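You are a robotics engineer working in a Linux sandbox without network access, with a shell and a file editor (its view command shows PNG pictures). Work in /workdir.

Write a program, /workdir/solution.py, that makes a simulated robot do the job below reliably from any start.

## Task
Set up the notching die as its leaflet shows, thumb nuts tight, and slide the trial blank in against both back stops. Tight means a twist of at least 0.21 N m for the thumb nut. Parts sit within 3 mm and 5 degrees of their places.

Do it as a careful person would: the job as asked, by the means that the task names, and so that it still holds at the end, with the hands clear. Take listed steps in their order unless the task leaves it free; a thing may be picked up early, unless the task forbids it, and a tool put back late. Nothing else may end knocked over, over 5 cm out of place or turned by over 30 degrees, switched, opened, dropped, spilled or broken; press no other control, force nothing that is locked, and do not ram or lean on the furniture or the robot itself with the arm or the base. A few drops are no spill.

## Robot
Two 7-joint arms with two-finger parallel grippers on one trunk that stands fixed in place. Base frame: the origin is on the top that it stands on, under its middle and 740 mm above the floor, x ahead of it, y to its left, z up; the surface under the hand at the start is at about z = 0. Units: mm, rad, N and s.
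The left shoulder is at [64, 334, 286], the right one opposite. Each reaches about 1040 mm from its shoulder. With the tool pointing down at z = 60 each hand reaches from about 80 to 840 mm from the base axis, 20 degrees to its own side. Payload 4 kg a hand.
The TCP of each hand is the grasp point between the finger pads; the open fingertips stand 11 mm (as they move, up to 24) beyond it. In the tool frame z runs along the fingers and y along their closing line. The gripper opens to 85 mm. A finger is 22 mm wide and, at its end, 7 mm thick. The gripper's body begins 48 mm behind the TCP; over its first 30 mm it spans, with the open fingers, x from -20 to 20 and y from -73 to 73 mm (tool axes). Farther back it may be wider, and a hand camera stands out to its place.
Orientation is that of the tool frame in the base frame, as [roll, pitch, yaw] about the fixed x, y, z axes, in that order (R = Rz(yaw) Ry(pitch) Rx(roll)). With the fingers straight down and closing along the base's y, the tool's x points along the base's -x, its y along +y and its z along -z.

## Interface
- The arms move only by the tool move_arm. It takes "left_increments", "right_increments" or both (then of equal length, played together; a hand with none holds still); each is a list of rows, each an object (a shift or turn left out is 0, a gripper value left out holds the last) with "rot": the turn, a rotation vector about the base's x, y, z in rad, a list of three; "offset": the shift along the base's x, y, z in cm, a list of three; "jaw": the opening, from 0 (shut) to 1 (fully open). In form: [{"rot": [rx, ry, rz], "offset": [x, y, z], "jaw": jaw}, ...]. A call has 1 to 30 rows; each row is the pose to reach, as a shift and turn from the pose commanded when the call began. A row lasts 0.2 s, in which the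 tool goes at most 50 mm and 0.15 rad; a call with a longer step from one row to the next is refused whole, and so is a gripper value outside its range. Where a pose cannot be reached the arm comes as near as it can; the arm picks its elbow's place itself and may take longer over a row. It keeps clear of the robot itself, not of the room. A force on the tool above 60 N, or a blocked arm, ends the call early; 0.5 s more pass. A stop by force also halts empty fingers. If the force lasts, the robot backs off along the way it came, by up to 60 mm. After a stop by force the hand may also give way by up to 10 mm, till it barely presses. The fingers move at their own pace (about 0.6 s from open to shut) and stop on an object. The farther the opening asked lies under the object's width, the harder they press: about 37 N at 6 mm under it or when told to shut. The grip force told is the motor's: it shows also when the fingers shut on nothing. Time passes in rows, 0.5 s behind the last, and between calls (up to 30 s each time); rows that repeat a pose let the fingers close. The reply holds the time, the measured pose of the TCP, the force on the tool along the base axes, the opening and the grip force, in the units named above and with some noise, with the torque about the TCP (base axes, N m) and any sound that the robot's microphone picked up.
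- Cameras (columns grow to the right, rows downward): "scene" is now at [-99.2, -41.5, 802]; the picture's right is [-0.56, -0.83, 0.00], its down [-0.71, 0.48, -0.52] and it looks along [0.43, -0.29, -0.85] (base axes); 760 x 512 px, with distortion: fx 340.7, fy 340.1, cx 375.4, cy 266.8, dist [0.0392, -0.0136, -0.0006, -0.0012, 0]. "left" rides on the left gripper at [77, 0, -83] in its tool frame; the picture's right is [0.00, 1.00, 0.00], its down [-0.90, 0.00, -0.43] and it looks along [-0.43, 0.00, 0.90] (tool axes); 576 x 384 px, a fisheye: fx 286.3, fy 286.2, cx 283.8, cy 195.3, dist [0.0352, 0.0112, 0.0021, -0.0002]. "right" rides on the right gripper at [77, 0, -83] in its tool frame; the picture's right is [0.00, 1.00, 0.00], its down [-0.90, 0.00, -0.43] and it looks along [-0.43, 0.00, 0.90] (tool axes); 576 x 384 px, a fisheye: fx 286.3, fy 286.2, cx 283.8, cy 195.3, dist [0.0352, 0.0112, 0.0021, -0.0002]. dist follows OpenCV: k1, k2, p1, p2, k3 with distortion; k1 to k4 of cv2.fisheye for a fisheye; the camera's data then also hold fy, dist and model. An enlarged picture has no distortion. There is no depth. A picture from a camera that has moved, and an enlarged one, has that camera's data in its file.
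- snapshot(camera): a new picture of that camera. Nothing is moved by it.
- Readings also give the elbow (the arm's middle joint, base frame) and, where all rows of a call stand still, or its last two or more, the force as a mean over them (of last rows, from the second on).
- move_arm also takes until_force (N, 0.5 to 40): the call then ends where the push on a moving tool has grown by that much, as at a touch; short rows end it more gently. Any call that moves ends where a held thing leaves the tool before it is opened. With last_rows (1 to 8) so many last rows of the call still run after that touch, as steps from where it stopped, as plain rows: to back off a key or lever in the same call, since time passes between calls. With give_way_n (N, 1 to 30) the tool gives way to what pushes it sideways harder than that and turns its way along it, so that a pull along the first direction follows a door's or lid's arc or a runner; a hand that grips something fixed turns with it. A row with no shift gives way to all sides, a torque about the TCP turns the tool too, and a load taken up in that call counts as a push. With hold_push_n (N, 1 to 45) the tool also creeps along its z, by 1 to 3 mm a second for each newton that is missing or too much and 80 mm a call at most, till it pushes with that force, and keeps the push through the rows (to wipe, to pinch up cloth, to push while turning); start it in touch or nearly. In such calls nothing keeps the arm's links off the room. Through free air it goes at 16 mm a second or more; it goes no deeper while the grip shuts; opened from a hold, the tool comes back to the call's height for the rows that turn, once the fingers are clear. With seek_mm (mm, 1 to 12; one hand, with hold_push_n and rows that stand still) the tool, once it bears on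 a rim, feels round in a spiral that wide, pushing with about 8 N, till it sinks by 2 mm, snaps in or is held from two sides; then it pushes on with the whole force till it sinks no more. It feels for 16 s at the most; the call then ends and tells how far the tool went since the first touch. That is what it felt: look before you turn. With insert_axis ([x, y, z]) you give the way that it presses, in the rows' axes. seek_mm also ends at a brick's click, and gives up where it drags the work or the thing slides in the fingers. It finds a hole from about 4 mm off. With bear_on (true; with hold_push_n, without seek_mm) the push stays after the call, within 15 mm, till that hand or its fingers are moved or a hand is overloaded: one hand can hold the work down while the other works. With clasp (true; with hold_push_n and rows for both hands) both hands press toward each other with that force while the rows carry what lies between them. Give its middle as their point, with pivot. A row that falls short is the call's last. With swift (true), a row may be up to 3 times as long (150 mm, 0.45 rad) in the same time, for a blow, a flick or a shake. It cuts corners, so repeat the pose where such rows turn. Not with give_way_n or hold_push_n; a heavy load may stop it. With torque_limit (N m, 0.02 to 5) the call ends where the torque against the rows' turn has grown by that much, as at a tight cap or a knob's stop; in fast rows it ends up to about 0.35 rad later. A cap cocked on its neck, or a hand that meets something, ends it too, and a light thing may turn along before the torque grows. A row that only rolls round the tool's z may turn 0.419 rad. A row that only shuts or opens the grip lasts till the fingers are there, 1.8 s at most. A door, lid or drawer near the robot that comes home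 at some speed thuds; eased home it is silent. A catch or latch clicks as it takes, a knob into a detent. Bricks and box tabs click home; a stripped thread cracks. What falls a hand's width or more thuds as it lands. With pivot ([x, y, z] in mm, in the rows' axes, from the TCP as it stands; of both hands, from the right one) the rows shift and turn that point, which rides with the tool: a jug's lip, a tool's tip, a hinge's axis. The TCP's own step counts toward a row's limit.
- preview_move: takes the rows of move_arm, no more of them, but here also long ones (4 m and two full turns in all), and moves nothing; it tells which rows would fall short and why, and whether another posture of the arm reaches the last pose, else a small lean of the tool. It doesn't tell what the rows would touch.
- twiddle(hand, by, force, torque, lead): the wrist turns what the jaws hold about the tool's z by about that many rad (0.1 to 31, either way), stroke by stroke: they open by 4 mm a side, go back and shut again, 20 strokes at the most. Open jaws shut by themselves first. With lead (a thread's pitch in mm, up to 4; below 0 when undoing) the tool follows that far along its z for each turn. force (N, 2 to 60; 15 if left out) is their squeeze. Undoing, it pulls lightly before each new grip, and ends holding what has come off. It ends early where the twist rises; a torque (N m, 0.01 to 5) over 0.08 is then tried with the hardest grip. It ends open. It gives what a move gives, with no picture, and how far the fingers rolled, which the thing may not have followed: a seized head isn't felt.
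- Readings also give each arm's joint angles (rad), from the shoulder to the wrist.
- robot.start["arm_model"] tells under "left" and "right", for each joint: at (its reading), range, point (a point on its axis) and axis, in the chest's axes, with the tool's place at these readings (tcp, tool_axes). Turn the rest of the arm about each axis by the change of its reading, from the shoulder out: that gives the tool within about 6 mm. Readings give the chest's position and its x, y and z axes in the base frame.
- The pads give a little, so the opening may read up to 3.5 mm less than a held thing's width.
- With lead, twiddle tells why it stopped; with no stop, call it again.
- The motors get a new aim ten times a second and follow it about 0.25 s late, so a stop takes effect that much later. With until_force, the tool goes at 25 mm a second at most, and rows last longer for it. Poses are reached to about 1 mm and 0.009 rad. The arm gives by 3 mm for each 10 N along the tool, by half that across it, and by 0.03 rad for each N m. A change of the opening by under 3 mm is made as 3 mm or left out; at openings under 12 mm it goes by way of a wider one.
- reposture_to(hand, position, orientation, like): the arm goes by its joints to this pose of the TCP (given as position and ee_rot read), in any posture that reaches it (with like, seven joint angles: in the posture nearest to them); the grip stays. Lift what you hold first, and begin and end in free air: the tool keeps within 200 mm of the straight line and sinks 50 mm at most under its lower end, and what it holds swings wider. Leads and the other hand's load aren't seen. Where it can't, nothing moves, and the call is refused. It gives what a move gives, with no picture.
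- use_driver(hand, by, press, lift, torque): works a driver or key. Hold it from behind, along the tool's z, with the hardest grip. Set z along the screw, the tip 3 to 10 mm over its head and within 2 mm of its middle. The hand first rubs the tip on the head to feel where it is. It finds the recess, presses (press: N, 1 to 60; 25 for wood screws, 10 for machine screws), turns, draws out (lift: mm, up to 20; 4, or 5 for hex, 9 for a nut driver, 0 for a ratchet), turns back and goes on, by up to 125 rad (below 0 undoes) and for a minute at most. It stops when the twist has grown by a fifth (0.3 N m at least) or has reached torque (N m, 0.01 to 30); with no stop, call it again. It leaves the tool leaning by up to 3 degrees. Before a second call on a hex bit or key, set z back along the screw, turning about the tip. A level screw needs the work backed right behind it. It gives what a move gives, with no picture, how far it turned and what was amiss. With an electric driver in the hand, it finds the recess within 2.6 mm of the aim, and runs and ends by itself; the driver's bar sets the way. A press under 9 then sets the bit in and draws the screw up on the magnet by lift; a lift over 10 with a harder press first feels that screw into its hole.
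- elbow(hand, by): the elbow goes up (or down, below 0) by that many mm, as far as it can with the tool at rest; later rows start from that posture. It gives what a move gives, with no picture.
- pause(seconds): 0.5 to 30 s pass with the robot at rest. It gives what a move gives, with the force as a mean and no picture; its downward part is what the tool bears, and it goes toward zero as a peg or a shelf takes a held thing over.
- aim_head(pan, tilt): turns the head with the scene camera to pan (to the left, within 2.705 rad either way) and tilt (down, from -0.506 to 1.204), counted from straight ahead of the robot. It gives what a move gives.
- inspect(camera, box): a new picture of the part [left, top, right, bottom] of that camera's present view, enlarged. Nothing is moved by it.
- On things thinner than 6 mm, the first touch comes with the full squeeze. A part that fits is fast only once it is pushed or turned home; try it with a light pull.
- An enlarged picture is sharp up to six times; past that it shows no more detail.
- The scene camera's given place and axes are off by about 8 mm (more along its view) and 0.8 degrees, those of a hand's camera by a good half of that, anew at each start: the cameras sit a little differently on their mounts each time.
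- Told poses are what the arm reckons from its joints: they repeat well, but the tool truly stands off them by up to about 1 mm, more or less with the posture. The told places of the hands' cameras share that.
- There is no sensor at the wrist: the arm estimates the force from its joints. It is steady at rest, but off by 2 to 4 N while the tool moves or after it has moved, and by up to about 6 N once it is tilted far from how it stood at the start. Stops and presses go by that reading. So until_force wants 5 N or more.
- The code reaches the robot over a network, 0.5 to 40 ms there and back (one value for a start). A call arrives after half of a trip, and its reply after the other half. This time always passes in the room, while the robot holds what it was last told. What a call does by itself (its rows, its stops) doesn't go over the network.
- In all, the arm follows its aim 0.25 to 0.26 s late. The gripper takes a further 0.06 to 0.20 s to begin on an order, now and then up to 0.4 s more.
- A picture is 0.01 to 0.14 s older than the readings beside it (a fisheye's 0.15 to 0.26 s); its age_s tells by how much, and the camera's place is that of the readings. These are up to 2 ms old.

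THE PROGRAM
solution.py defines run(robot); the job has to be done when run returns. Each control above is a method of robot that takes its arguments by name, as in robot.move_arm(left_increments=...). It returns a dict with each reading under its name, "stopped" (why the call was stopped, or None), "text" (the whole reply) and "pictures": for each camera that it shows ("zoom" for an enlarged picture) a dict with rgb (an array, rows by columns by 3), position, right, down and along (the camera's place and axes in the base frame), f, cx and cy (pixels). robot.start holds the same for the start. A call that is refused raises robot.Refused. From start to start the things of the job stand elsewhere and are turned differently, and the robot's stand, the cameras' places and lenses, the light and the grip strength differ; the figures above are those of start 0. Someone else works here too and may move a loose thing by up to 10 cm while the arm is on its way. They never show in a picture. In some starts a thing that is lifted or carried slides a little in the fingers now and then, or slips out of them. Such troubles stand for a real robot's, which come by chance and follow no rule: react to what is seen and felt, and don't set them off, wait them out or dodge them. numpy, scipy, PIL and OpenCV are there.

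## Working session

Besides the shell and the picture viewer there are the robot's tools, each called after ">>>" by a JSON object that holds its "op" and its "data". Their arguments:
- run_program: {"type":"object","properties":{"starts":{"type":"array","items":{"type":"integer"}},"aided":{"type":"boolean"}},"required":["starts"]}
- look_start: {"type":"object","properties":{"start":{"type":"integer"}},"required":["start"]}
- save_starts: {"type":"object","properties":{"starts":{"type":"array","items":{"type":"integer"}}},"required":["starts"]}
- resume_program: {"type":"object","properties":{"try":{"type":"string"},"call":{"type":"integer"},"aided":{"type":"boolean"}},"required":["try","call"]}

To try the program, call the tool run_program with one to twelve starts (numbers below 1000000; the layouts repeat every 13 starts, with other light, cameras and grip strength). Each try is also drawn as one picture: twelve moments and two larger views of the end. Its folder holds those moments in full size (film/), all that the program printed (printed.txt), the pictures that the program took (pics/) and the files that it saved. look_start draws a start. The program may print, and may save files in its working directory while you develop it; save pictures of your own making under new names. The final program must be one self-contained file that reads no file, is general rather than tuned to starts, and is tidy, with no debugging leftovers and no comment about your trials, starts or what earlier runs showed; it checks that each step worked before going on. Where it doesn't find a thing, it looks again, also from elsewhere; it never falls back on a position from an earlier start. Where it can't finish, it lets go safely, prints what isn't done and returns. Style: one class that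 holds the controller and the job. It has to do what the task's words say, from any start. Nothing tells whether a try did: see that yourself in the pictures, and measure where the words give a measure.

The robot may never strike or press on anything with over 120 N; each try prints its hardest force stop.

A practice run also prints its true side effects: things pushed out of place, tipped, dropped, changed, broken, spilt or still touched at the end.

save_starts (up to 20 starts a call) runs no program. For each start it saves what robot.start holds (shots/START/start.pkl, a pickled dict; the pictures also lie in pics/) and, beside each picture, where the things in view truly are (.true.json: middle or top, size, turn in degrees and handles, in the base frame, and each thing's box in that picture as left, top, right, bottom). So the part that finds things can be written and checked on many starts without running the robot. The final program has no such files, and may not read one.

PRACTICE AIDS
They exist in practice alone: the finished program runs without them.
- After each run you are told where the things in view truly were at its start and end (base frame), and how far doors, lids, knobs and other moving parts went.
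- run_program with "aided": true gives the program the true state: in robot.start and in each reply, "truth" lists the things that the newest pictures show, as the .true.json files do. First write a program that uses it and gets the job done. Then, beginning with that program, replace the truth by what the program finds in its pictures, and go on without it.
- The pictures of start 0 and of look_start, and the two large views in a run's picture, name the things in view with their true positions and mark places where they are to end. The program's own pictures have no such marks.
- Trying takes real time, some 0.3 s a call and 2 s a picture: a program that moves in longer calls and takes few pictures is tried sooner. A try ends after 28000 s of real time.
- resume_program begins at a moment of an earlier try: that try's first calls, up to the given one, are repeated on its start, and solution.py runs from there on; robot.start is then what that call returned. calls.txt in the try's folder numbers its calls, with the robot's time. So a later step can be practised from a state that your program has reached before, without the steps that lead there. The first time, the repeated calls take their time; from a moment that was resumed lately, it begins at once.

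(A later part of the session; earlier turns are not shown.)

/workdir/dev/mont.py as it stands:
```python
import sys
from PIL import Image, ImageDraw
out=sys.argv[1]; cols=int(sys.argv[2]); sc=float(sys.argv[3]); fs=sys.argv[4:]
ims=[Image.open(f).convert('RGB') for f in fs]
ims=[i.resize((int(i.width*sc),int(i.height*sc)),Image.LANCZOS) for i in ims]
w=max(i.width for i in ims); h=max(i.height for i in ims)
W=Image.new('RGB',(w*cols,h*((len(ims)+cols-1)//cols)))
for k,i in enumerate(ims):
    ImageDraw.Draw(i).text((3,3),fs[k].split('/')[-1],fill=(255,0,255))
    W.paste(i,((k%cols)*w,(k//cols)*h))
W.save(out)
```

View /workdir/dev/sheet0.png

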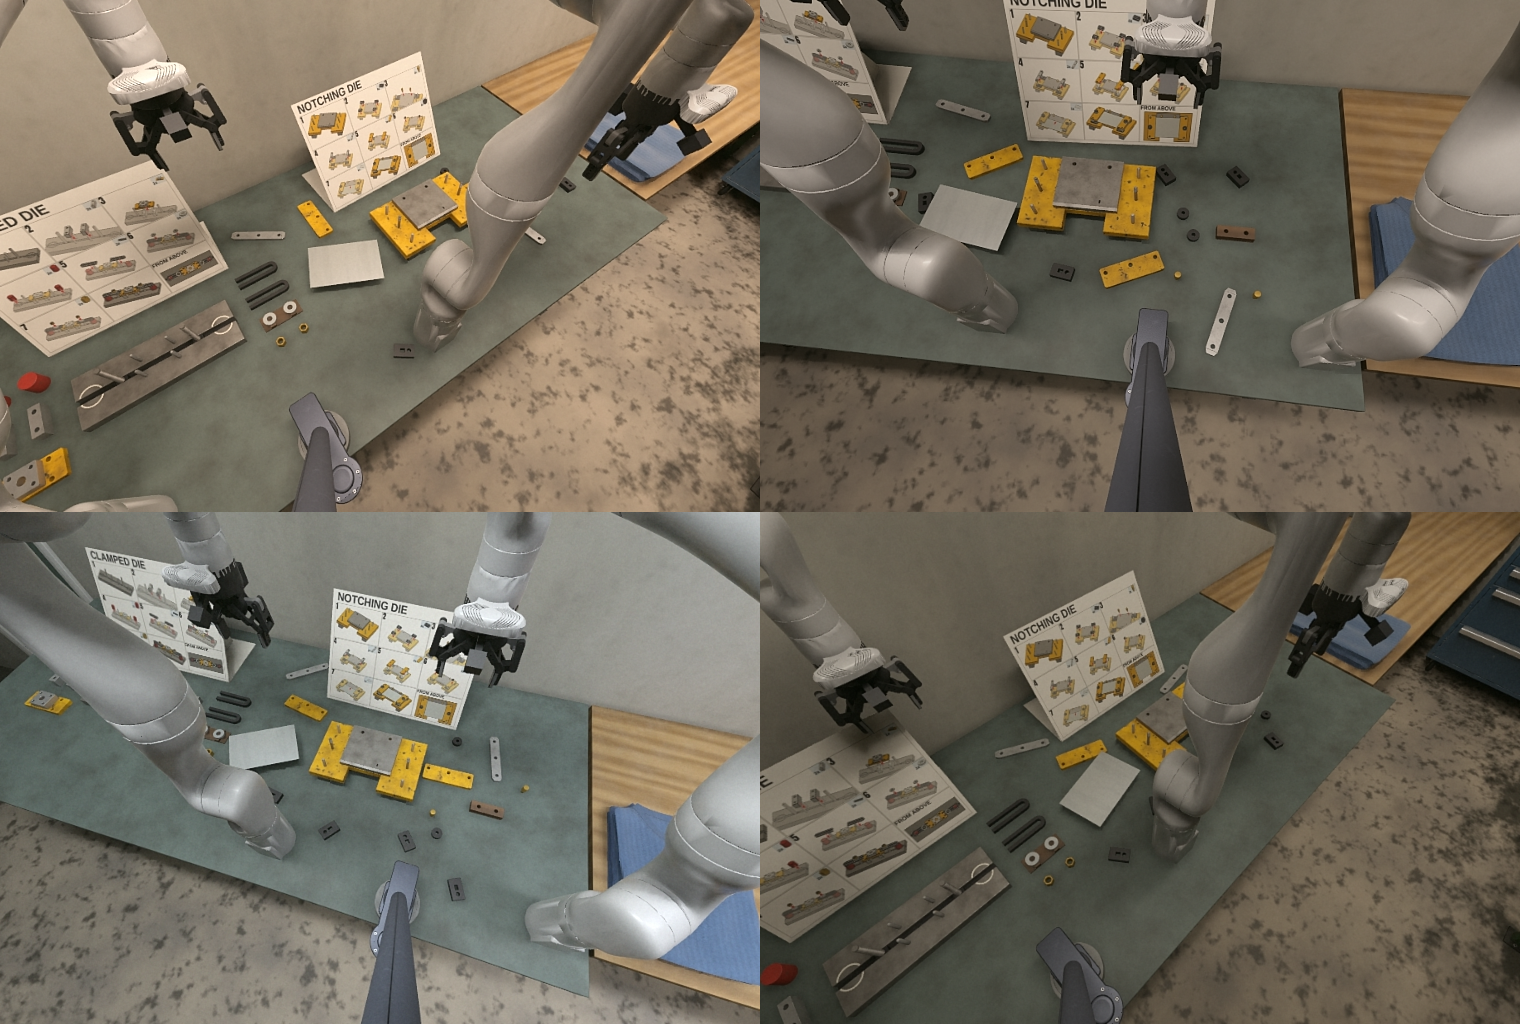

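```bash
cd /workdir && cat > dev/lay.py <<'E'
import json,numpy as np,pickle
def things(s):
    seen={}
    for c in ['scene','left','right']:
        for t in json.load(open(f'/workdir/shots/{s}/pics/000_{c}.true.json'))['things']:
            seen[(t['name'],tuple(t.get('centre',t.get('top',[]))))]=t
    return [seen[k] for k in sorted(seen)]
if __name__=='__main__':
    print(json.load(open('/workdir/shots/0/pics/000_scene.true.json')).keys())
    for s in (0,13,26,1,14,27,7,20):
        print(s,'; '.join(f"{t['name']} {t.get('centre')} {t['yaw']} {t.get('tilt','')}" for t in things(s)))
E
python3 dev/lay.py; python3 -c "
import pickle
s=pickle.load(open('/workdir/shots/0/start.pkl','rb')); print(s['text']); print(s['arm_model']); print(s.keys())"
```

```text
dict_keys(['time_s', 'things'])
0 back stop [286.0, -801.0, 15.0] 131.0 0; back stop [468.0, -963.0, 15.0] -60.0 0; clamp washer [301.0, -72.0, 15.0] -90.0 0; die insert [57.0, -241.0, 7.0] -126.0 0; die insert [145.0, -406.0, 7.0] 179.0 0; die insert [198.0, -974.0, 7.0] 176.0 0; die insert [438.0, -870.0, 7.0] -43.0 0; hairpin strap [371.0, -45.0, 6.0] -90.0 0; hairpin strap [439.0, -45.0, 6.0] -90.0 0; side gauge [160.0, -742.0, 4.0] -83.0 0; side gauge [554.0, -100.0, 4.0] 147.0 0; stripper bar [351.0, -764.0, 5.0] 0.0 0; stripper bar [520.0, -261.0, 5.0] -90.0 0; thumb nut [170.0, -623.0, 8.0] 99.0 0; thumb nut [453.0, -697.0, 8.0] -48.0 0; trial blank [322.0, -246.0, 40.0] -115.0 0
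13 back stop [285.0, -801.0, 15.0] 131.0 0; back stop [467.0, -963.0, 15.0] -61.0 0; clamp washer [301.0, -72.0, 15.0] -90.0 0; die insert [57.0, -241.0, 7.0] -126.0 0; die insert [145.0, -406.0, 7.0] 179.0 0; die insert [198.0, -974.0, 7.0] 176.0 0; die insert [437.0, -870.0, 7.0] -43.0 0; hairpin strap [371.0, -45.0, 6.0] -90.0 0; hairpin strap [439.0, -45.0, 6.0] -90.0 0; side gauge [160.0, -742.0, 4.0] -83.0 0; side gauge [554.0, -100.0, 4.0] 147.0 0; stripper bar [351.0, -764.0, 5.0] 0.0 0; stripper bar [520.0, -261.0, 5.0] -90.0 0; thumb nut [169.0, -623.0, 8.0] 99.0 0; thumb nut [452.0, -697.0, 8.0] -48.0 0; trial blank [322.0, -246.0, 40.0] -115.0 0
26 back stop [286.0, -801.0, 15.0] 131.0 0; clamp washer [301.0, -72.0, 15.0] -90.0 0; clamp washer [301.0, -18.0, 15.0] -90.0 0; die insert [57.0, -241.0, 7.0] -126.0 0; die insert [145.0, -406.0, 7.0] 179.0 0; die insert [198.0, -974.0, 7.0] 176.0 0; die insert [438.0, -870.0, 7.0] -43.0 0; hairpin strap [371.0, -45.0, 6.0] -90.0 0; hairpin strap [439.0, -45.0, 6.0] -90.0 0; side gauge [160.0, -742.0, 4.0] -83.0 0; side gauge [554.0, -100.0, 4.0] 147.0 0; stripper bar [351.0, -764.0, 5.0] 0.0 0; stripper bar [520.0, -261.0, 5.0] -90.0 0; thumb nut [170.0, -623.0, 8.0] 99.0 0; thumb nut [453.0, -697.0, 8.0] -48.0 0; trial blank [322.0, -246.0, 40.0] -115.0 0
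1 back stop [149.0, -210.0, 15.0] -100.0 0; back stop [173.0, -43.0, 15.0] 85.0 0; blank stand [268.0, 423.0, 20.0] -98.0 0; die insert [159.0, 205.0, 7.0] -98.0 0; die insert [292.0, 548.0, 7.0] 17.0 0; die insert [430.0, 4.0, 7.0] 39.0 0; die insert [442.0, -167.0, 7.0] 43.0 0; die leaflet [603.0, 149.0, 133.0] -87.0 0; side gauge [89.0, -142.0, 4.0] 74.0 0; side gauge [566.0, 535.0, 4.0] 167.0 0; stop holder [291.0, -165.0, 9.0] -90.0 0; stripper bar [182.0, 56.0, 5.0] 25.0 0; stripper bar [423.0, 421.0, 5.0] 32.0 0; thumb nut [276.0, -72.0, 8.0] 81.0 0; thumb nut [329.0, -45.0, 8.0] 106.0 0; trial blank [253.0, 426.0, 40.0] -98.0 0
14 back stop [149.0, -210.0, 15.0] -100.0 0; back stop [173.0, -43.0, 15.0] 85.0 0; die insert [159.0, 205.0, 7.0] -98.0 0; die insert [292.0, 548.0, 7.0] 17.0 0; die insert [430.0, 4.0, 7.0] 39.0 0; die insert [442.0, -167.0, 7.0] 43.0 0; die leaflet [603.0, 150.0, 133.0] -87.0 0; hairpin strap [439.0, 655.0, 6.0] -90.0 0; side gauge [89.0, -142.0, 4.0] 74.0 0; side gauge [565.0, 535.0, 4.0] 167.0 0; stop holder [291.0, -165.0, 9.0] -90.0 0; stripper bar [182.0, 56.0, 5.0] 25.0 0; stripper bar [423.0, 421.0, 5.0] 32.0 0; thumb nut [276.0, -72.0, 8.0] 81.0 0; thumb nut [329.0, -45.0, 8.0] 106.0 0; trial blank [253.0, 426.0, 40.0] -98.0 0
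27 back stop [149.0, -210.0, 15.0] -100.0 0; back stop [173.0, -43.0, 15.0] 85.0 0; blank stand [268.0, 424.0, 20.0] -98.0 0; die insert [159.0, 205.0, 7.0] -98.0 0; die insert [292.0, 548.0, 7.0] 17.0 0; die insert [430.0, 4.0, 7.0] 39.0 0; die insert [442.0, -167.0, 7.0] 43.0 0; die leaflet [603.0, 150.0, 133.0] -87.0 0; side gauge [89.0, -142.0, 4.0] 74.0 0; side gauge [565.0, 535.0, 4.0] 167.0 0; stop holder [291.0, -165.0, 9.0] -90.0 0; stripper bar [182.0, 56.0, 5.0] 25.0 0; stripper bar [423.0, 421.0, 5.0] 32.0 0; thumb nut [276.0, -72.0, 8.0] 81.0 0; thumb nut [329.0, -45.0, 8.0] 106.0 0; trial blank [253.0, 426.0, 40.0] -98.0 0
7 back stop [79.0, -822.0, 15.0] -4.0 0; back stop [223.0, -787.0, 7.0] 97.0 90; clamp washer [301.0, -72.0, 15.0] -90.0 0; die insert [48.0, -441.0, 7.0] -150.0 0; die insert [149.0, -454.0, 7.0] 43.0 0; die insert [195.0, -627.0, 7.0] 74.0 0; die insert [218.0, -514.0, 7.0] 58.0 0; hairpin strap [371.0, -45.0, 6.0] -90.0 0; hairpin strap [439.0, -45.0, 6.0] -90.0 0; side gauge [379.0, -969.0, 4.0] -158.0 0; side gauge [438.0, -156.0, 4.0] 81.0 0; stripper bar [459.0, -622.0, 5.0] -166.0 0; stripper bar [534.0, -252.0, 5.0] 111.0 0; thumb nut [242.0, -717.0, 8.0] -126.0 0; thumb nut [442.0, -746.0, 8.0] 52.0 0; trial blank [250.0, -241.0, 40.0] -64.0 0
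20 back stop [80.0, -822.0, 15.0] -4.0 0; back stop [223.0, -787.0, 7.0] 97.0 90; die insert [49.0, -441.0, 7.0] -150.0 0; die insert [149.0, -454.0, 7.0] 43.0 0; die insert [195.0, -626.0, 7.0] 74.0 0; die insert [219.0, -514.0, 7.0] 58.0 0; hairpin strap [371.0, -45.0, 6.0] -90.0 0; hairpin strap [439.0, -45.0, 6.0] -90.0 0; side gauge [379.0, -969.0, 4.0] -158.0 0; side gauge [438.0, -156.0, 4.0] 81.0 0; stop holder [272.0, -824.0, 9.0] -85.0 0; stripper bar [459.0, -622.0, 5.0] -166.0 0; stripper bar [535.0, -252.0, 5.0] 111.0 0; thumb nut [242.0, -717.0, 8.0] -126.0 0; thumb nut [442.0, -746.0, 8.0] 52.0 0; trial blank [250.0, -241.0, 40.0] -64.0 0
clock: 0.0
left_position: [457.4, -53.2, 389.0]
left_ee_rot: [3.14, 0.0, -3.138]
left_contact_force: [0.0, 0.0, 0.0]
left_moment: [0.0, 0.0, 0.0]
left_opening: 85.1
left_grasp_force: 0.1
left_joint angles: [0.789, 0.623, 0.061, 0.721, -0.035, 1.799, 2.391]
left_elbow: [237.0, 158.9, 627.1]
right_position: [61.7, -676.5, 348.6]
right_ee_rot: [3.141, -0.002, -3.142]
right_contact_force: [0.0, 0.0, 0.0]
right_moment: [0.0, 0.0, 0.0]
right_opening: 85.1
right_grasp_force: 0.1
right_joint angles: [-1.484, 0.082, 0.094, 1.639, -0.007, 1.421, -1.564]
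right_elbow: [57.8, -366.0, 704.9]
chest position: [-0.1, -0.0, 285.8]
chest axes: [[1.0, 0.0004, 0.0], [-0.0004, 1.0, 0.0], [0.0, 0.0, 1.0]]
head pan, tilt: [-0.599, 1.023]
{'left': {'at': [0.78924, 0.62273, 0.06144, 0.72047, -0.03526, 1.79961, 2.3918], 'range': [[-3.05433, 3.05433], [-2.19911, 2.19911], [-3.05433, 3.05433], [0.03491, 2.53073], [-3.05433, 3.05433], [-2.04204, 2.04204], [-3.05433, 3.05433]], 'point': [[60.0, 330.0, -128.3], [63.8, 333.8, 0.0], [154.8, 251.2, 170.9], [236.9, 159.4, 341.6], [381.5, 16.6, 388.5], [457.1, -53.6, 412.5], [457.1, -53.5, 245.0]], 'axis': [[0.0, 0.0, -1.0], [0.7098, 0.7044, 0.0], [0.4109, -0.414, 0.8123], [0.6733, 0.7385, 0.0359], [0.7143, -0.6622, 0.2263], [0.6796, 0.7336, 0.0015], [0.0007, 0.0014, -1.0]], 'slides': [False, False, False, False, False, False, False], 'tcp': [457.2, -53.3, 103.0], 'tool_axes': [[-1.0, -0.0026, -0.0007], [-0.0026, 1.0, 0.0014], [0.0007, 0.0014, -1.0]]}, 'right': {'at': [-1.48388, 0.08255, 0.09442, 1.63886, -0.00698, 1.42, -1.56294], 'range': [[-3.05433, 3.05433], [-2.19911, 2.19911], [-3.05433, 3.05433], [0.03491, 2.53073], [-3.05433, 3.05433], [-2.04204, 2.04204], [-3.05433, 3.05433]], 'point': [[60.0, -330.0, -128.3], [54.6, -330.5, 0.0], [49.8, -348.3, 209.7], [57.7, -365.6, 419.3], [62.3, -571.7, 388.1], [61.6, -676.5, 372.2], [61.6, -676.6, 204.8]], 'axis': [[0.0, 0.0, 1.0], [0.9962, 0.0868, 0.0], [-0.0072, 0.0821, -0.9966], [0.9999, -0.0072, -0.0078], [0.0083, 0.9887, 0.1496], [1.0, -0.0083, -0.0009], [0.001, 0.0006, 1.0]], 'slides': [False, False, False, False, False, False, False], 'tcp': [61.5, -676.7, 62.7], 'tool_axes': [[-1.0, 0.0005, 0.001], [0.0005, 1.0, -0.0006], [-0.001, -0.0006, -1.0]]}}
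dict_keys(['stopped', 'text', 'clock', 'left_position', 'left_ee_rot', 'left_contact_force', 'left_moment', 'left_opening', 'left_grasp_force', 'left_joint angles', 'left_elbow', 'right_position', 'right_ee_rot', 'right_contact_force', 'right_moment', 'right_opening', 'right_grasp_force', 'right_joint angles', 'right_elbow', 'chest position', 'chest axes', 'head pan, tilt', 'pictures', 'arm_model'])
```

```bash
cd /workdir && cat runs/006_start1/printed.txt | cut -c1-900 | head -70; cat runs/006_start1/calls.txt | cut -c1-160; ls runs/006_start1 runs/005_start1 runs/005_start1/pics
```

```text
repo left [-1.03  0.14  0.    1.56  0.    1.43  0.03] -> [-0.972, 0.141, 0.079, 1.566, -0.01, 1.435, 0.045] err [-0.4 -0.3 -0.2] [0.    0.    0.005] dt 8.3 None | 
no ik
repo right [-1.44  0.64 -0.    2.06 -0.41  1.5   2.95] -> [-1.457, 0.635, -0.023, 2.065, -0.401, 1.497, 2.936] err [-0.5  0.2  0.1] [-0.001  0.003 -0.002] dt 6.6 None | 
repo right [-0.87  0.51 -1.35  2.    0.56  1.09 -0.73] -> [-0.813, 0.497, -1.248, 1.974, 0.545, 1.065, -0.679] err [ 0.  -0.1 -0.2] [ 0.002 -0.002  0.   ] dt 11.2 None | 
repo right [ 1.05  0.51  1.35  2.   -0.56  1.09  0.55] -> [1.07, 0.435, 1.337, 2.026, -0.487, 1.059, 0.499] err [ 0.   0.  -0.4] [-0.002 -0.001  0.004] dt 7.2 None | 
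[0.953, 0.51, 1.204, 2.108, -0.602, 0.929, 0.597]
repo right [ 0.09  0.21 -0.    2.   -0.    0.93 -0.09] -> [0.086, 0.213, 0.005, 1.997, -0.007, 0.934, -0.075] err [-0.2  0.   0.1] [0.004 0.002 0.002] dt 3.8 None | 
preview right [-300, 0, -100] {'stopped': None, 'text': 'right hand would fall short: row 1 (row 1: joint 4 at its end (1 is at the shoulder); short by 134.0 mm and 0.0 rad; no clear posture reaches the last pose from here)', 'right hand would fall short': 'row 1 (row 1: joint 4 at its end (1 is at the shoulder); short by 134.0 mm and 0.0 rad; no clear posture reaches the last pose from here)'}
preview right [-400, 300, -100] {'stopped': None, 'text': "right hand would fall short: row 1 (row 1: the arm would meet the robot's body; short by 54.0 mm and 0.0 rad; no clear posture reaches the last pose from here; it does with the tool turned by [0.0, 0.524, 0.0] rad about the base axes)", 'right hand would fall short': "row 1 (row 1: the arm would meet the robot's body; short by 54.0 mm and 0.0 rad; no clear posture reaches the last pose from here; it does with the tool turned by [0.0, 0.524, 0.0] rad about the base axes)"}
preview right [0, 0, -100] {'stopped': None, 'text': 'every row is in reach', 'every row is in reach': ''}
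repo right [ 1.15  0.73 -0.    1.13 -0.    1.28 -1.15] -> [1.133, 0.731, -0.023, 1.129, 0.016, 1.283, -1.154] err [-0.4  0.2  0. ] [-0.001 -0.     0.002] dt 3.9 None | 
preview right [-240, 130, -100] {'stopped': None, 'text': 'right hand would fall short: row 1 (row 1: the arm would meet the other arm; short by 126.0 mm and 0.0 rad; no clear posture reaches the last pose from here)', 'right hand would fall short': 'row 1 (row 1: the arm would meet the other arm; short by 126.0 mm and 0.0 rad; no clear posture reaches the last pose from here)'}
repo right [ 1.15  0.73 -0.    1.13 -0.    1.28 -2.72] -> [1.159, 0.73, 0.035, 1.133, -0.026, 1.281, -2.691] err [ 0.1 -0.2 -0.3] [-0.     0.002  0.004] dt 5.2 None | 
preview right [-240, 130, -100] {'stopped': None, 'text': "right hand would fall short: row 1 (row 1: the arm would meet the robot's body; short by 130.0 mm and 0.0 rad; no clear posture reaches the last pose from here)", 'right hand would fall short': "row 1 (row 1: the arm would meet the robot's body; short by 130.0 mm and 0.0 rad; no clear posture reaches the last pose from here)"}
repo right [ 0.87  0.4  -0.    2.16 -0.    0.58 -0.87] -> [0.843, 0.401, -0.031, 2.164, 0.017, 0.572, -0.89] err [-0.2 -0.4 -0.2] [ 0.004 -0.    -0.004] dt 6.1 None | 
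clock: 59.1
left_position: [249.7, 649.6, 349.9]
left_ee_rot: [3.142, 0.0, 1.005]
left_contact_force: [-0.4, -0.3, -1.9]
left_mean force: [-0.43, -0.3, -1.8]
left_moment: [0.12, -0.12, 0.05]
left_opening: 85.1
left_grasp_force: 0.1
left_joint angles: [-0.972, 0.141, 0.079, 1.566, -0.01, 1.435, 0.045]
left_elbow: [88.8, 383.1, 702.0]
right_position: [275.8, -72.1, 27.3]
right_ee_rot: [3.138, -0.002, 0.005]
right_contact_force: [0.3, 3.3, 0.7]
right_mean force: [0.22, 3.39, 0.8]
right_moment: [-0.42, 0.07, 0.23]
right_opening: 27.7
right_grasp_force: 35.0
right_joint angles: [0.864, 0.595, -0.012, 2.218, 0.033, 0.332, -0.902]
right_elbow: [217.1, -154.0, 633.8]
right joints allow a turn about the tool's z of: [3.316, -5.236]
chest position: [-0.0, 0.1, 285.7]
chest axes: [[1.0, 0.0, 0.0], [0.0, 1.0, 0.0], [0.0, 0.0, 1.0]]
head pan, tilt: [0.106, 1.197]
clock: 67.9
left_position: [249.7, 649.6, 350.0]
left_ee_rot: [3.142, 0.0, 1.005]
left_contact_force: [-0.4, -0.2, -2.0]
left_moment: [0.1, -0.16, 0.04]
left_opening: 85.1
left_grasp_force: 0.1
left_joint angles: [-0.972, 0.141, 0.079, 1.566, -0.01, 1.435, 0.045]
left_elbow: [88.8, 383.1, 702.0]
right_position: [331.0, 63.5, 116.8]
right_ee_rot: [3.136, -0.002, -0.004]
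right_contact_force: [-1.1, 0.4, 4.0]
right_moment: [-0.32, 0.03, 0.07]
right_opening: 27.1
right_grasp_force: 35.4
right_joint angles: [0.967, 0.607, 0.0, 1.672, 0.007, 0.866, -0.976]
right_elbow: [201.2, -135.0, 631.0]
right joints allow a turn about the tool's z of: [2.967, -4.887]
chest position: [-0.0, 0.1, 285.7]
chest axes: [[1.0, 0.0, 0.0], [0.0, 1.0, 0.0], [0.0, 0.0, 1.0]]
head pan, tilt: [0.106, 1.197]
clock: 129.6
 [331.1, 63.2, 114.7] [3.138, 0.007, -2.625] [-0.2, 0.8, 1.0] [-0.14, 0.06, 0.04] 41.2 None , tilt: [0.106, 1.197]
fingers rolled: 15.184
strokes: 6
clock: 200.9
 [330.4, 63.1, 112.9] [-3.13, 0.014, -2.632] [-0.8, 0.7, -0.6] [-0.11, 0.07, -0.02] 41.2 None , tilt: [0.106, 1.197]
fingers rolled: 15.708
strokes: 6
clock: 249.7
 [330.5, 63.2, 112.0] [3.14, -0.016, 0.045] [-0.8, 1.5, 0.1] [-0.33, -0.05, -0.04] 41.2 the twist at the wrist rose to the torque asked for , tilt: [0.106, 1.197]
fingers rolled: 6.51
1 8.3 s reposture_to
2 8.4 s snapshot
3 14.9 s reposture_to
4 14.9 s snapshot
5 26.1 s reposture_to
6 33.3 s reposture_to
7 36.3 s move_arm
8 40.1 s reposture_to
9 40.1 s preview_move
10 40.2 s preview_move
11 40.2 s preview_move
12 44.0 s reposture_to
13 44.0 s preview_move
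14 49.2 s reposture_to
15 49.3 s preview_move
16 55.3 s reposture_to
17 57.0 s move_arm
18 58.0 s move_arm
19 59.1 s move_arm
20 60.5 s move_arm
21 62.2 s move_arm
22 63.3 s move_arm
23 63.4 s inspect
24 67.9 s move_arm
25 68.0 s inspect
26 129.6 s twiddle
27 129.6 s inspect
28 200.9 s twiddle
29 201.0 s inspect
30 249.7 s twiddle
31 249.7 s inspect
32 261.1 s twiddle
33 261.2 s inspect
runs/005_start1:
calls.txt
film
film.png
log.pkl
pics
printed.txt
solution.py

runs/005_start1/pics:
000_left.json
000_left.png
000_right.json
000_right.png
000_scene.json
000_scene.png
006_left.json
006_left.png
007_zoom.json
007_zoom.png
008_zoom.json
008_zoom.png
009_zoom.json
009_zoom.png
014_left.json
014_left.png
015_zoom.json
015_zoom.png
016_zoom.json
016_zoom.png
017_zoom.json
017_zoom.png
022_left.json
022_left.png
023_zoom.json
023_zoom.png
024_zoom.json
024_zoom.png
025_zoom.json
025_zoom.png
030_left.json
030_left.png
031_zoom.json
031_zoom.png
032_zoom.json
032_zoom.png
033_zoom.json
033_zoom.png
038_left.json
038_left.png
039_zoom.json
039_zoom.png
040_zoom.json
040_zoom.png
041_zoom.json
041_zoom.png
046_left.json
046_left.png
047_zoom.json
047_zoom.png
048_zoom.json
048_zoom.png
049_zoom.json
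049_zoom.png
055_zoom.json
055_zoom.png
057_zoom.json
057_zoom.png
060_zoom.json
060_zoom.png
062_zoom.json
062_zoom.png
064_zoom.json
064_zoom.png
067_zoom.json
067_zoom.png
070_zoom.json
070_zoom.png
073_zoom.json
073_zoom.png
075_zoom.json
075_zoom.png
077_zoom.json
077_zoom.png
080_zoom.json
080_zoom.png
082_zoom.json
082_zoom.png
084_zoom.json
084_zoom.png
087_zoom.json
087_zoom.png
089_zoom.json
089_zoom.png
091_zoom.json
091_zoom.png
097_right.json
097_right.png
098_zoom.json
098_zoom.png
101_zoom.json
101_zoom.png
104_zoom.json
104_zoom.png
106_zoom.json
106_zoom.png
107_zoom.json
107_zoom.png
110_zoom.json
110_zoom.png
112_zoom.json
112_zoom.png

runs/006_start1:
calls.txt
film
film.png
log.pkl
pics
printed.txt
solution.py
```

View /workdir/dev/l3.png

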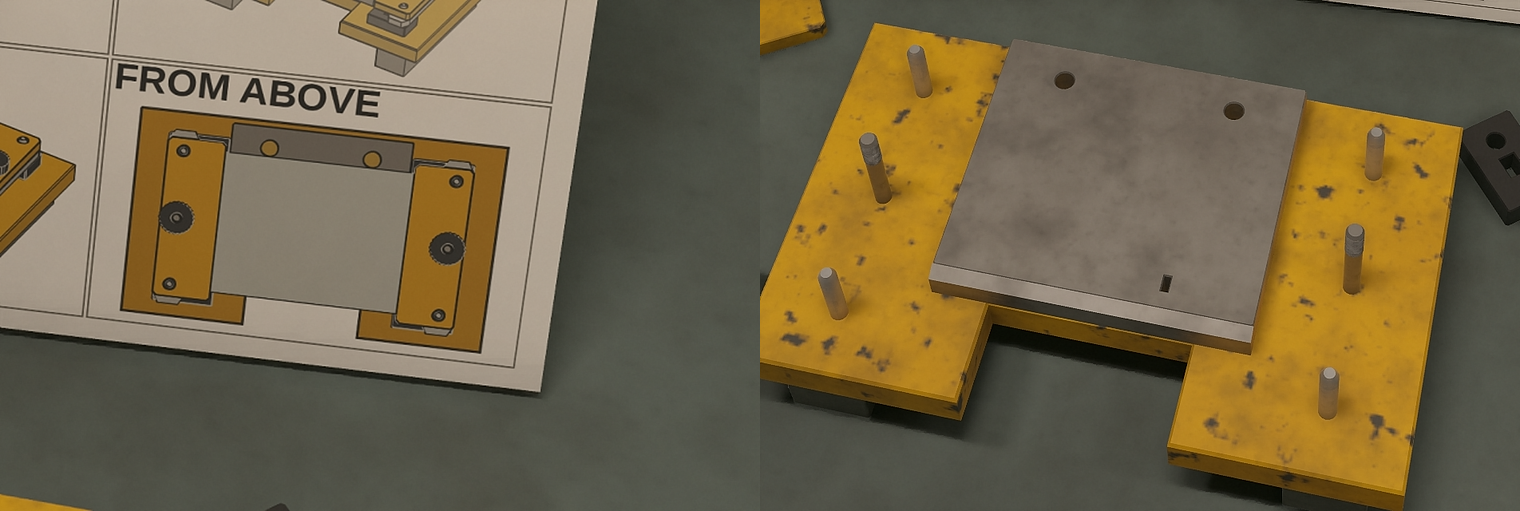

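```bash
cd /workdir && P=runs/005_start1/pics && python3 dev/mont.py dev/m.png 4 0.65 $P/007_zoom.png $P/015_zoom.png $P/055_zoom.png $P/064_zoom.png $P/073_zoom.png $P/080_zoom.png $P/084_zoom.png runs/006_start1/pics/023_zoom.png
```

```text
Traceback (most recent call last):
  File "/workdir/dev/mont.py", line 4, in <module>
    ims=[Image.open(f).convert('RGB') for f in fs]
         ~~~~~~~~~~^^^
FileNotFoundError: [Errno 2] No such file or directory: 'runs/006_start1/pics/023_zoom.png'
```

View /workdir/dev/m.png

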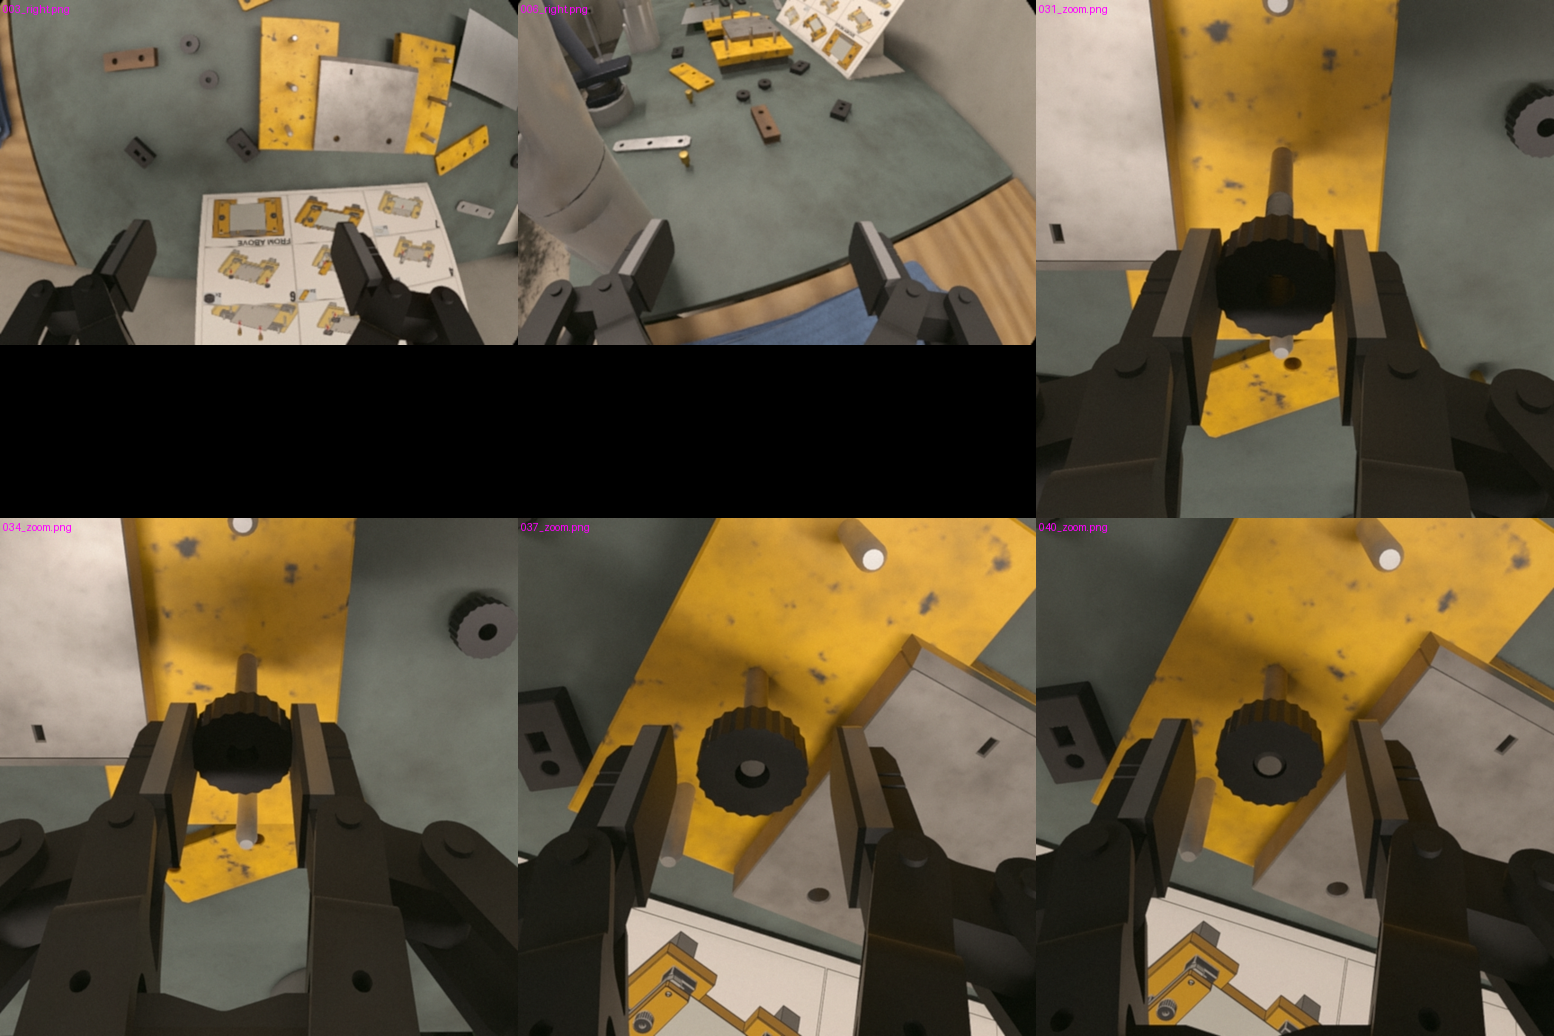

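```bash
cd /workdir && cat > dev/col.py <<'E'
import sys; sys.path.insert(0,'dev')
import numpy as np,pickle,json,cv2
from collections import defaultdict
def proj(p,X):
    R=np.stack([p['right'],p['down'],p['along']],1); d=(np.array(X)-p['position'])@R
    if p['model']=='fisheye':
        th=np.arctan2(np.hypot(d[0],d[1]),d[2]); r=th*(1+.035*th**2+.011*th**4)/np.hypot(d[0],d[1]); return p['cx']+p['f']*r*d[0],p['cy']+p['f']*r*d[1]
    return p['cx']+p['f']*d[0]/d[2],p['cy']+p['f']*d[1]/d[2]
S=defaultdict(list); M=[]
for n in range(33):
    s=pickle.load(open(f'shots/{n}/start.pkl','rb'))
    for c in ('left','right'):
        p=s['pictures'][c]; L=np.log(cv2.GaussianBlur(p['rgb'].astype(np.float32),(0,0),1)+8)
        F=np.dstack([L[...,1]-(L[...,0]+L[...,2])/2,L[...,0]-L[...,2],L.mean(2)])
        f=F[:250].reshape(-1,3); k=f[(f[:,0]>0.04)&(f[:,1]<0.5)]
        if len(k)<8000: continue
        m=np.median(k,0); M.append(m)
        if n<8: print(n,c,m.round(2),(np.percentile(k,[10,90],axis=0)-m).round(2).T.tolist(),len(k))
        for t in json.load(open(f'shots/{n}/pics/000_{c}.true.json'))['things']:
            b=t['box']; 
            if b[3]>230 or b[0]<5 or b[2]>570 or b[1]<3: continue
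            u,v=(b[0]+b[2])//2,(b[1]+b[3])//2; w=max(1,min(b[2]-b[0],b[3]-b[1])//5)
            S[t['name']].append(np.median(F[v-w:v+w+1,u-w:u+w+1].reshape(-1,3),0)-m)
print('mat',np.percentile(M,[0,10,50,90,100],axis=0).round(2).T.tolist())
for k,v in S.items(): print(k,len(v),np.percentile(v,[0,10,50,90,100],axis=0).round(2).T.tolist())
E
python3 dev/col.py
```

```text
0 left [0.07 0.14 4.71] [[-0.02, 0.01], [-0.01, 0.05], [-0.22, 0.22]] 70165Traceback (most recent call last):
  File "/workdir/dev/col.py", line 20, in <module>
    b=t['box'];
      ~^^^^^^^
KeyError: 'box'
```

```bash
cd /workdir && python3 -c "
import json; print(json.load(open('shots/0/pics/000_left.true.json'))['things'][0])"; sed -i "s/b=t\['box'\]; /b=[v for k,v in t.items() if 'box' in k or k=='in_picture']\n            if not b: continue\n            b=[int(x) for x in b[0]]/" dev/col.py; python3 dev/col.py
```

```text
{'name': 'die insert', 'centre': [57.0, -241.0, 7.0], 'size': [48.0, 30.0, 14.0], 'yaw': -126.0, 'tilt': 0, 'foot_top_z': [0.0, 14.0], 'box': [143, -135, 193, -95]}
0 left [0.07 0.14 4.71] [[-0.02, 0.01], [-0.01, 0.05], [-0.22, 0.22]] 70165
0 right [0.05 0.12 4.99] [[-0.01, 0.01], [-0.01, 0.02], [-0.28, 0.13]] 83255
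1 left [0.06 0.08 4.6 ] [[-0.01, 0.01], [-0.02, 0.04], [-0.18, 0.15]] 76818
1 right [0.06 0.09 4.72] [[-0.01, 0.01], [-0.01, 0.02], [-0.21, 0.14]] 84689
2 left [ 0.08 -0.02  4.85] [[-0.02, 0.01], [-0.01, 0.05], [-0.2, 0.12]] 87943
2 right [ 0.07 -0.    4.85] [[-0.01, 0.02], [-0.02, 0.32], [-0.18, 0.15]] 96148
3 left [0.08 0.09 4.71] [[-0.04, 0.02], [-0.03, 0.12], [-0.34, 0.3]] 108366
3 right [0.07 0.07 4.61] [[-0.01, 0.01], [-0.02, 0.03], [-0.36, 0.1]] 108180
4 left [ 0.06 -0.02  4.71] [[-0.01, 0.01], [-0.01, 0.03], [-0.22, 0.11]] 67280
4 right [0.05 0.01 4.71] [[-0.01, 0.01], [-0.01, 0.03], [-0.17, 0.19]] 76506
5 left [0.07 0.03 4.6 ] [[-0.02, 0.01], [-0.01, 0.03], [-0.26, 0.19]] 91319
5 right [0.11 0.12 4.63] [[-0.04, 0.01], [-0.02, 0.18], [-0.32, 0.21]] 132471
6 left [0.05 0.07 4.54] [[-0.01, 0.01], [-0.02, 0.03], [-0.16, 0.14]] 59853
6 right [0.08 0.04 4.47] [[-0.01, 0.01], [-0.01, 0.05], [-0.22, 0.13]] 90750
7 left [0.07 0.09 4.44] [[-0.02, 0.02], [-0.02, 0.05], [-0.22, 0.2]] 82631
7 right [0.07 0.07 4.61] [[-0.01, 0.01], [-0.02, 0.03], [-0.34, 0.11]] 92136
mat [[0.04, 0.06, 0.07, 0.08, 0.11], [-0.13, -0.02, 0.05, 0.11, 0.15], [4.42, 4.51, 4.7, 4.84, 4.99]]
side gauge 45 [[-0.06, -0.06, -0.05, -0.05, -0.02], [0.01, 0.03, 0.04, 0.06, 0.07], [-0.22, 0.23, 0.36, 0.52, 0.75]]
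stripper bar 67 [[0.16, 0.22, 0.33, 0.44, 0.5], [0.84, 0.99, 1.27, 1.51, 1.61], [-0.18, -0.04, 0.21, 0.33, 0.48]]
hairpin strap 33 [[-0.02, -0.02, -0.01, -0.01, -0.0], [-0.02, -0.01, -0.0, 0.0, 0.01], [-0.32, -0.25, -0.12, -0.02, -0.0]]
clamp washer 6 [[-0.07, -0.07, -0.06, -0.05, -0.05], [-0.01, 0.02, 0.05, 0.06, 0.06], [0.16, 0.25, 0.37, 0.44, 0.45]]
die insert 81 [[-0.07, -0.06, -0.05, -0.02, -0.0], [0.01, 0.03, 0.05, 0.08, 0.2], [-1.06, -0.78, -0.54, 0.06, 0.48]]
thumb nut 44 [[-0.07, -0.07, -0.05, -0.03, 0.0], [0.0, 0.02, 0.04, 0.09, 0.35], [-0.91, -0.69, -0.31, -0.11, 0.03]]
stop holder 16 [[-0.07, -0.07, -0.06, -0.05, -0.04], [0.32, 0.32, 0.34, 0.39, 0.4], [-0.21, -0.07, 0.05, 0.09, 0.1]]
blank stand 17 [[-0.05, -0.03, 0.07, 0.14, 0.21], [0.01, 0.02, 0.05, 0.12, 0.13], [-1.28, -1.1, -0.91, 0.04, 0.51]]
back stop 41 [[0.04, 0.07, 0.14, 0.18, 0.26], [0.27, 0.36, 0.72, 0.83, 1.04], [-0.49, -0.27, 0.18, 0.6, 0.71]]
trial blank 11 [[-0.07, -0.07, -0.06, -0.05, -0.04], [-0.09, -0.07, -0.02, 0.01, 0.01], [0.3, 0.63, 0.77, 0.9, 0.94]]
```

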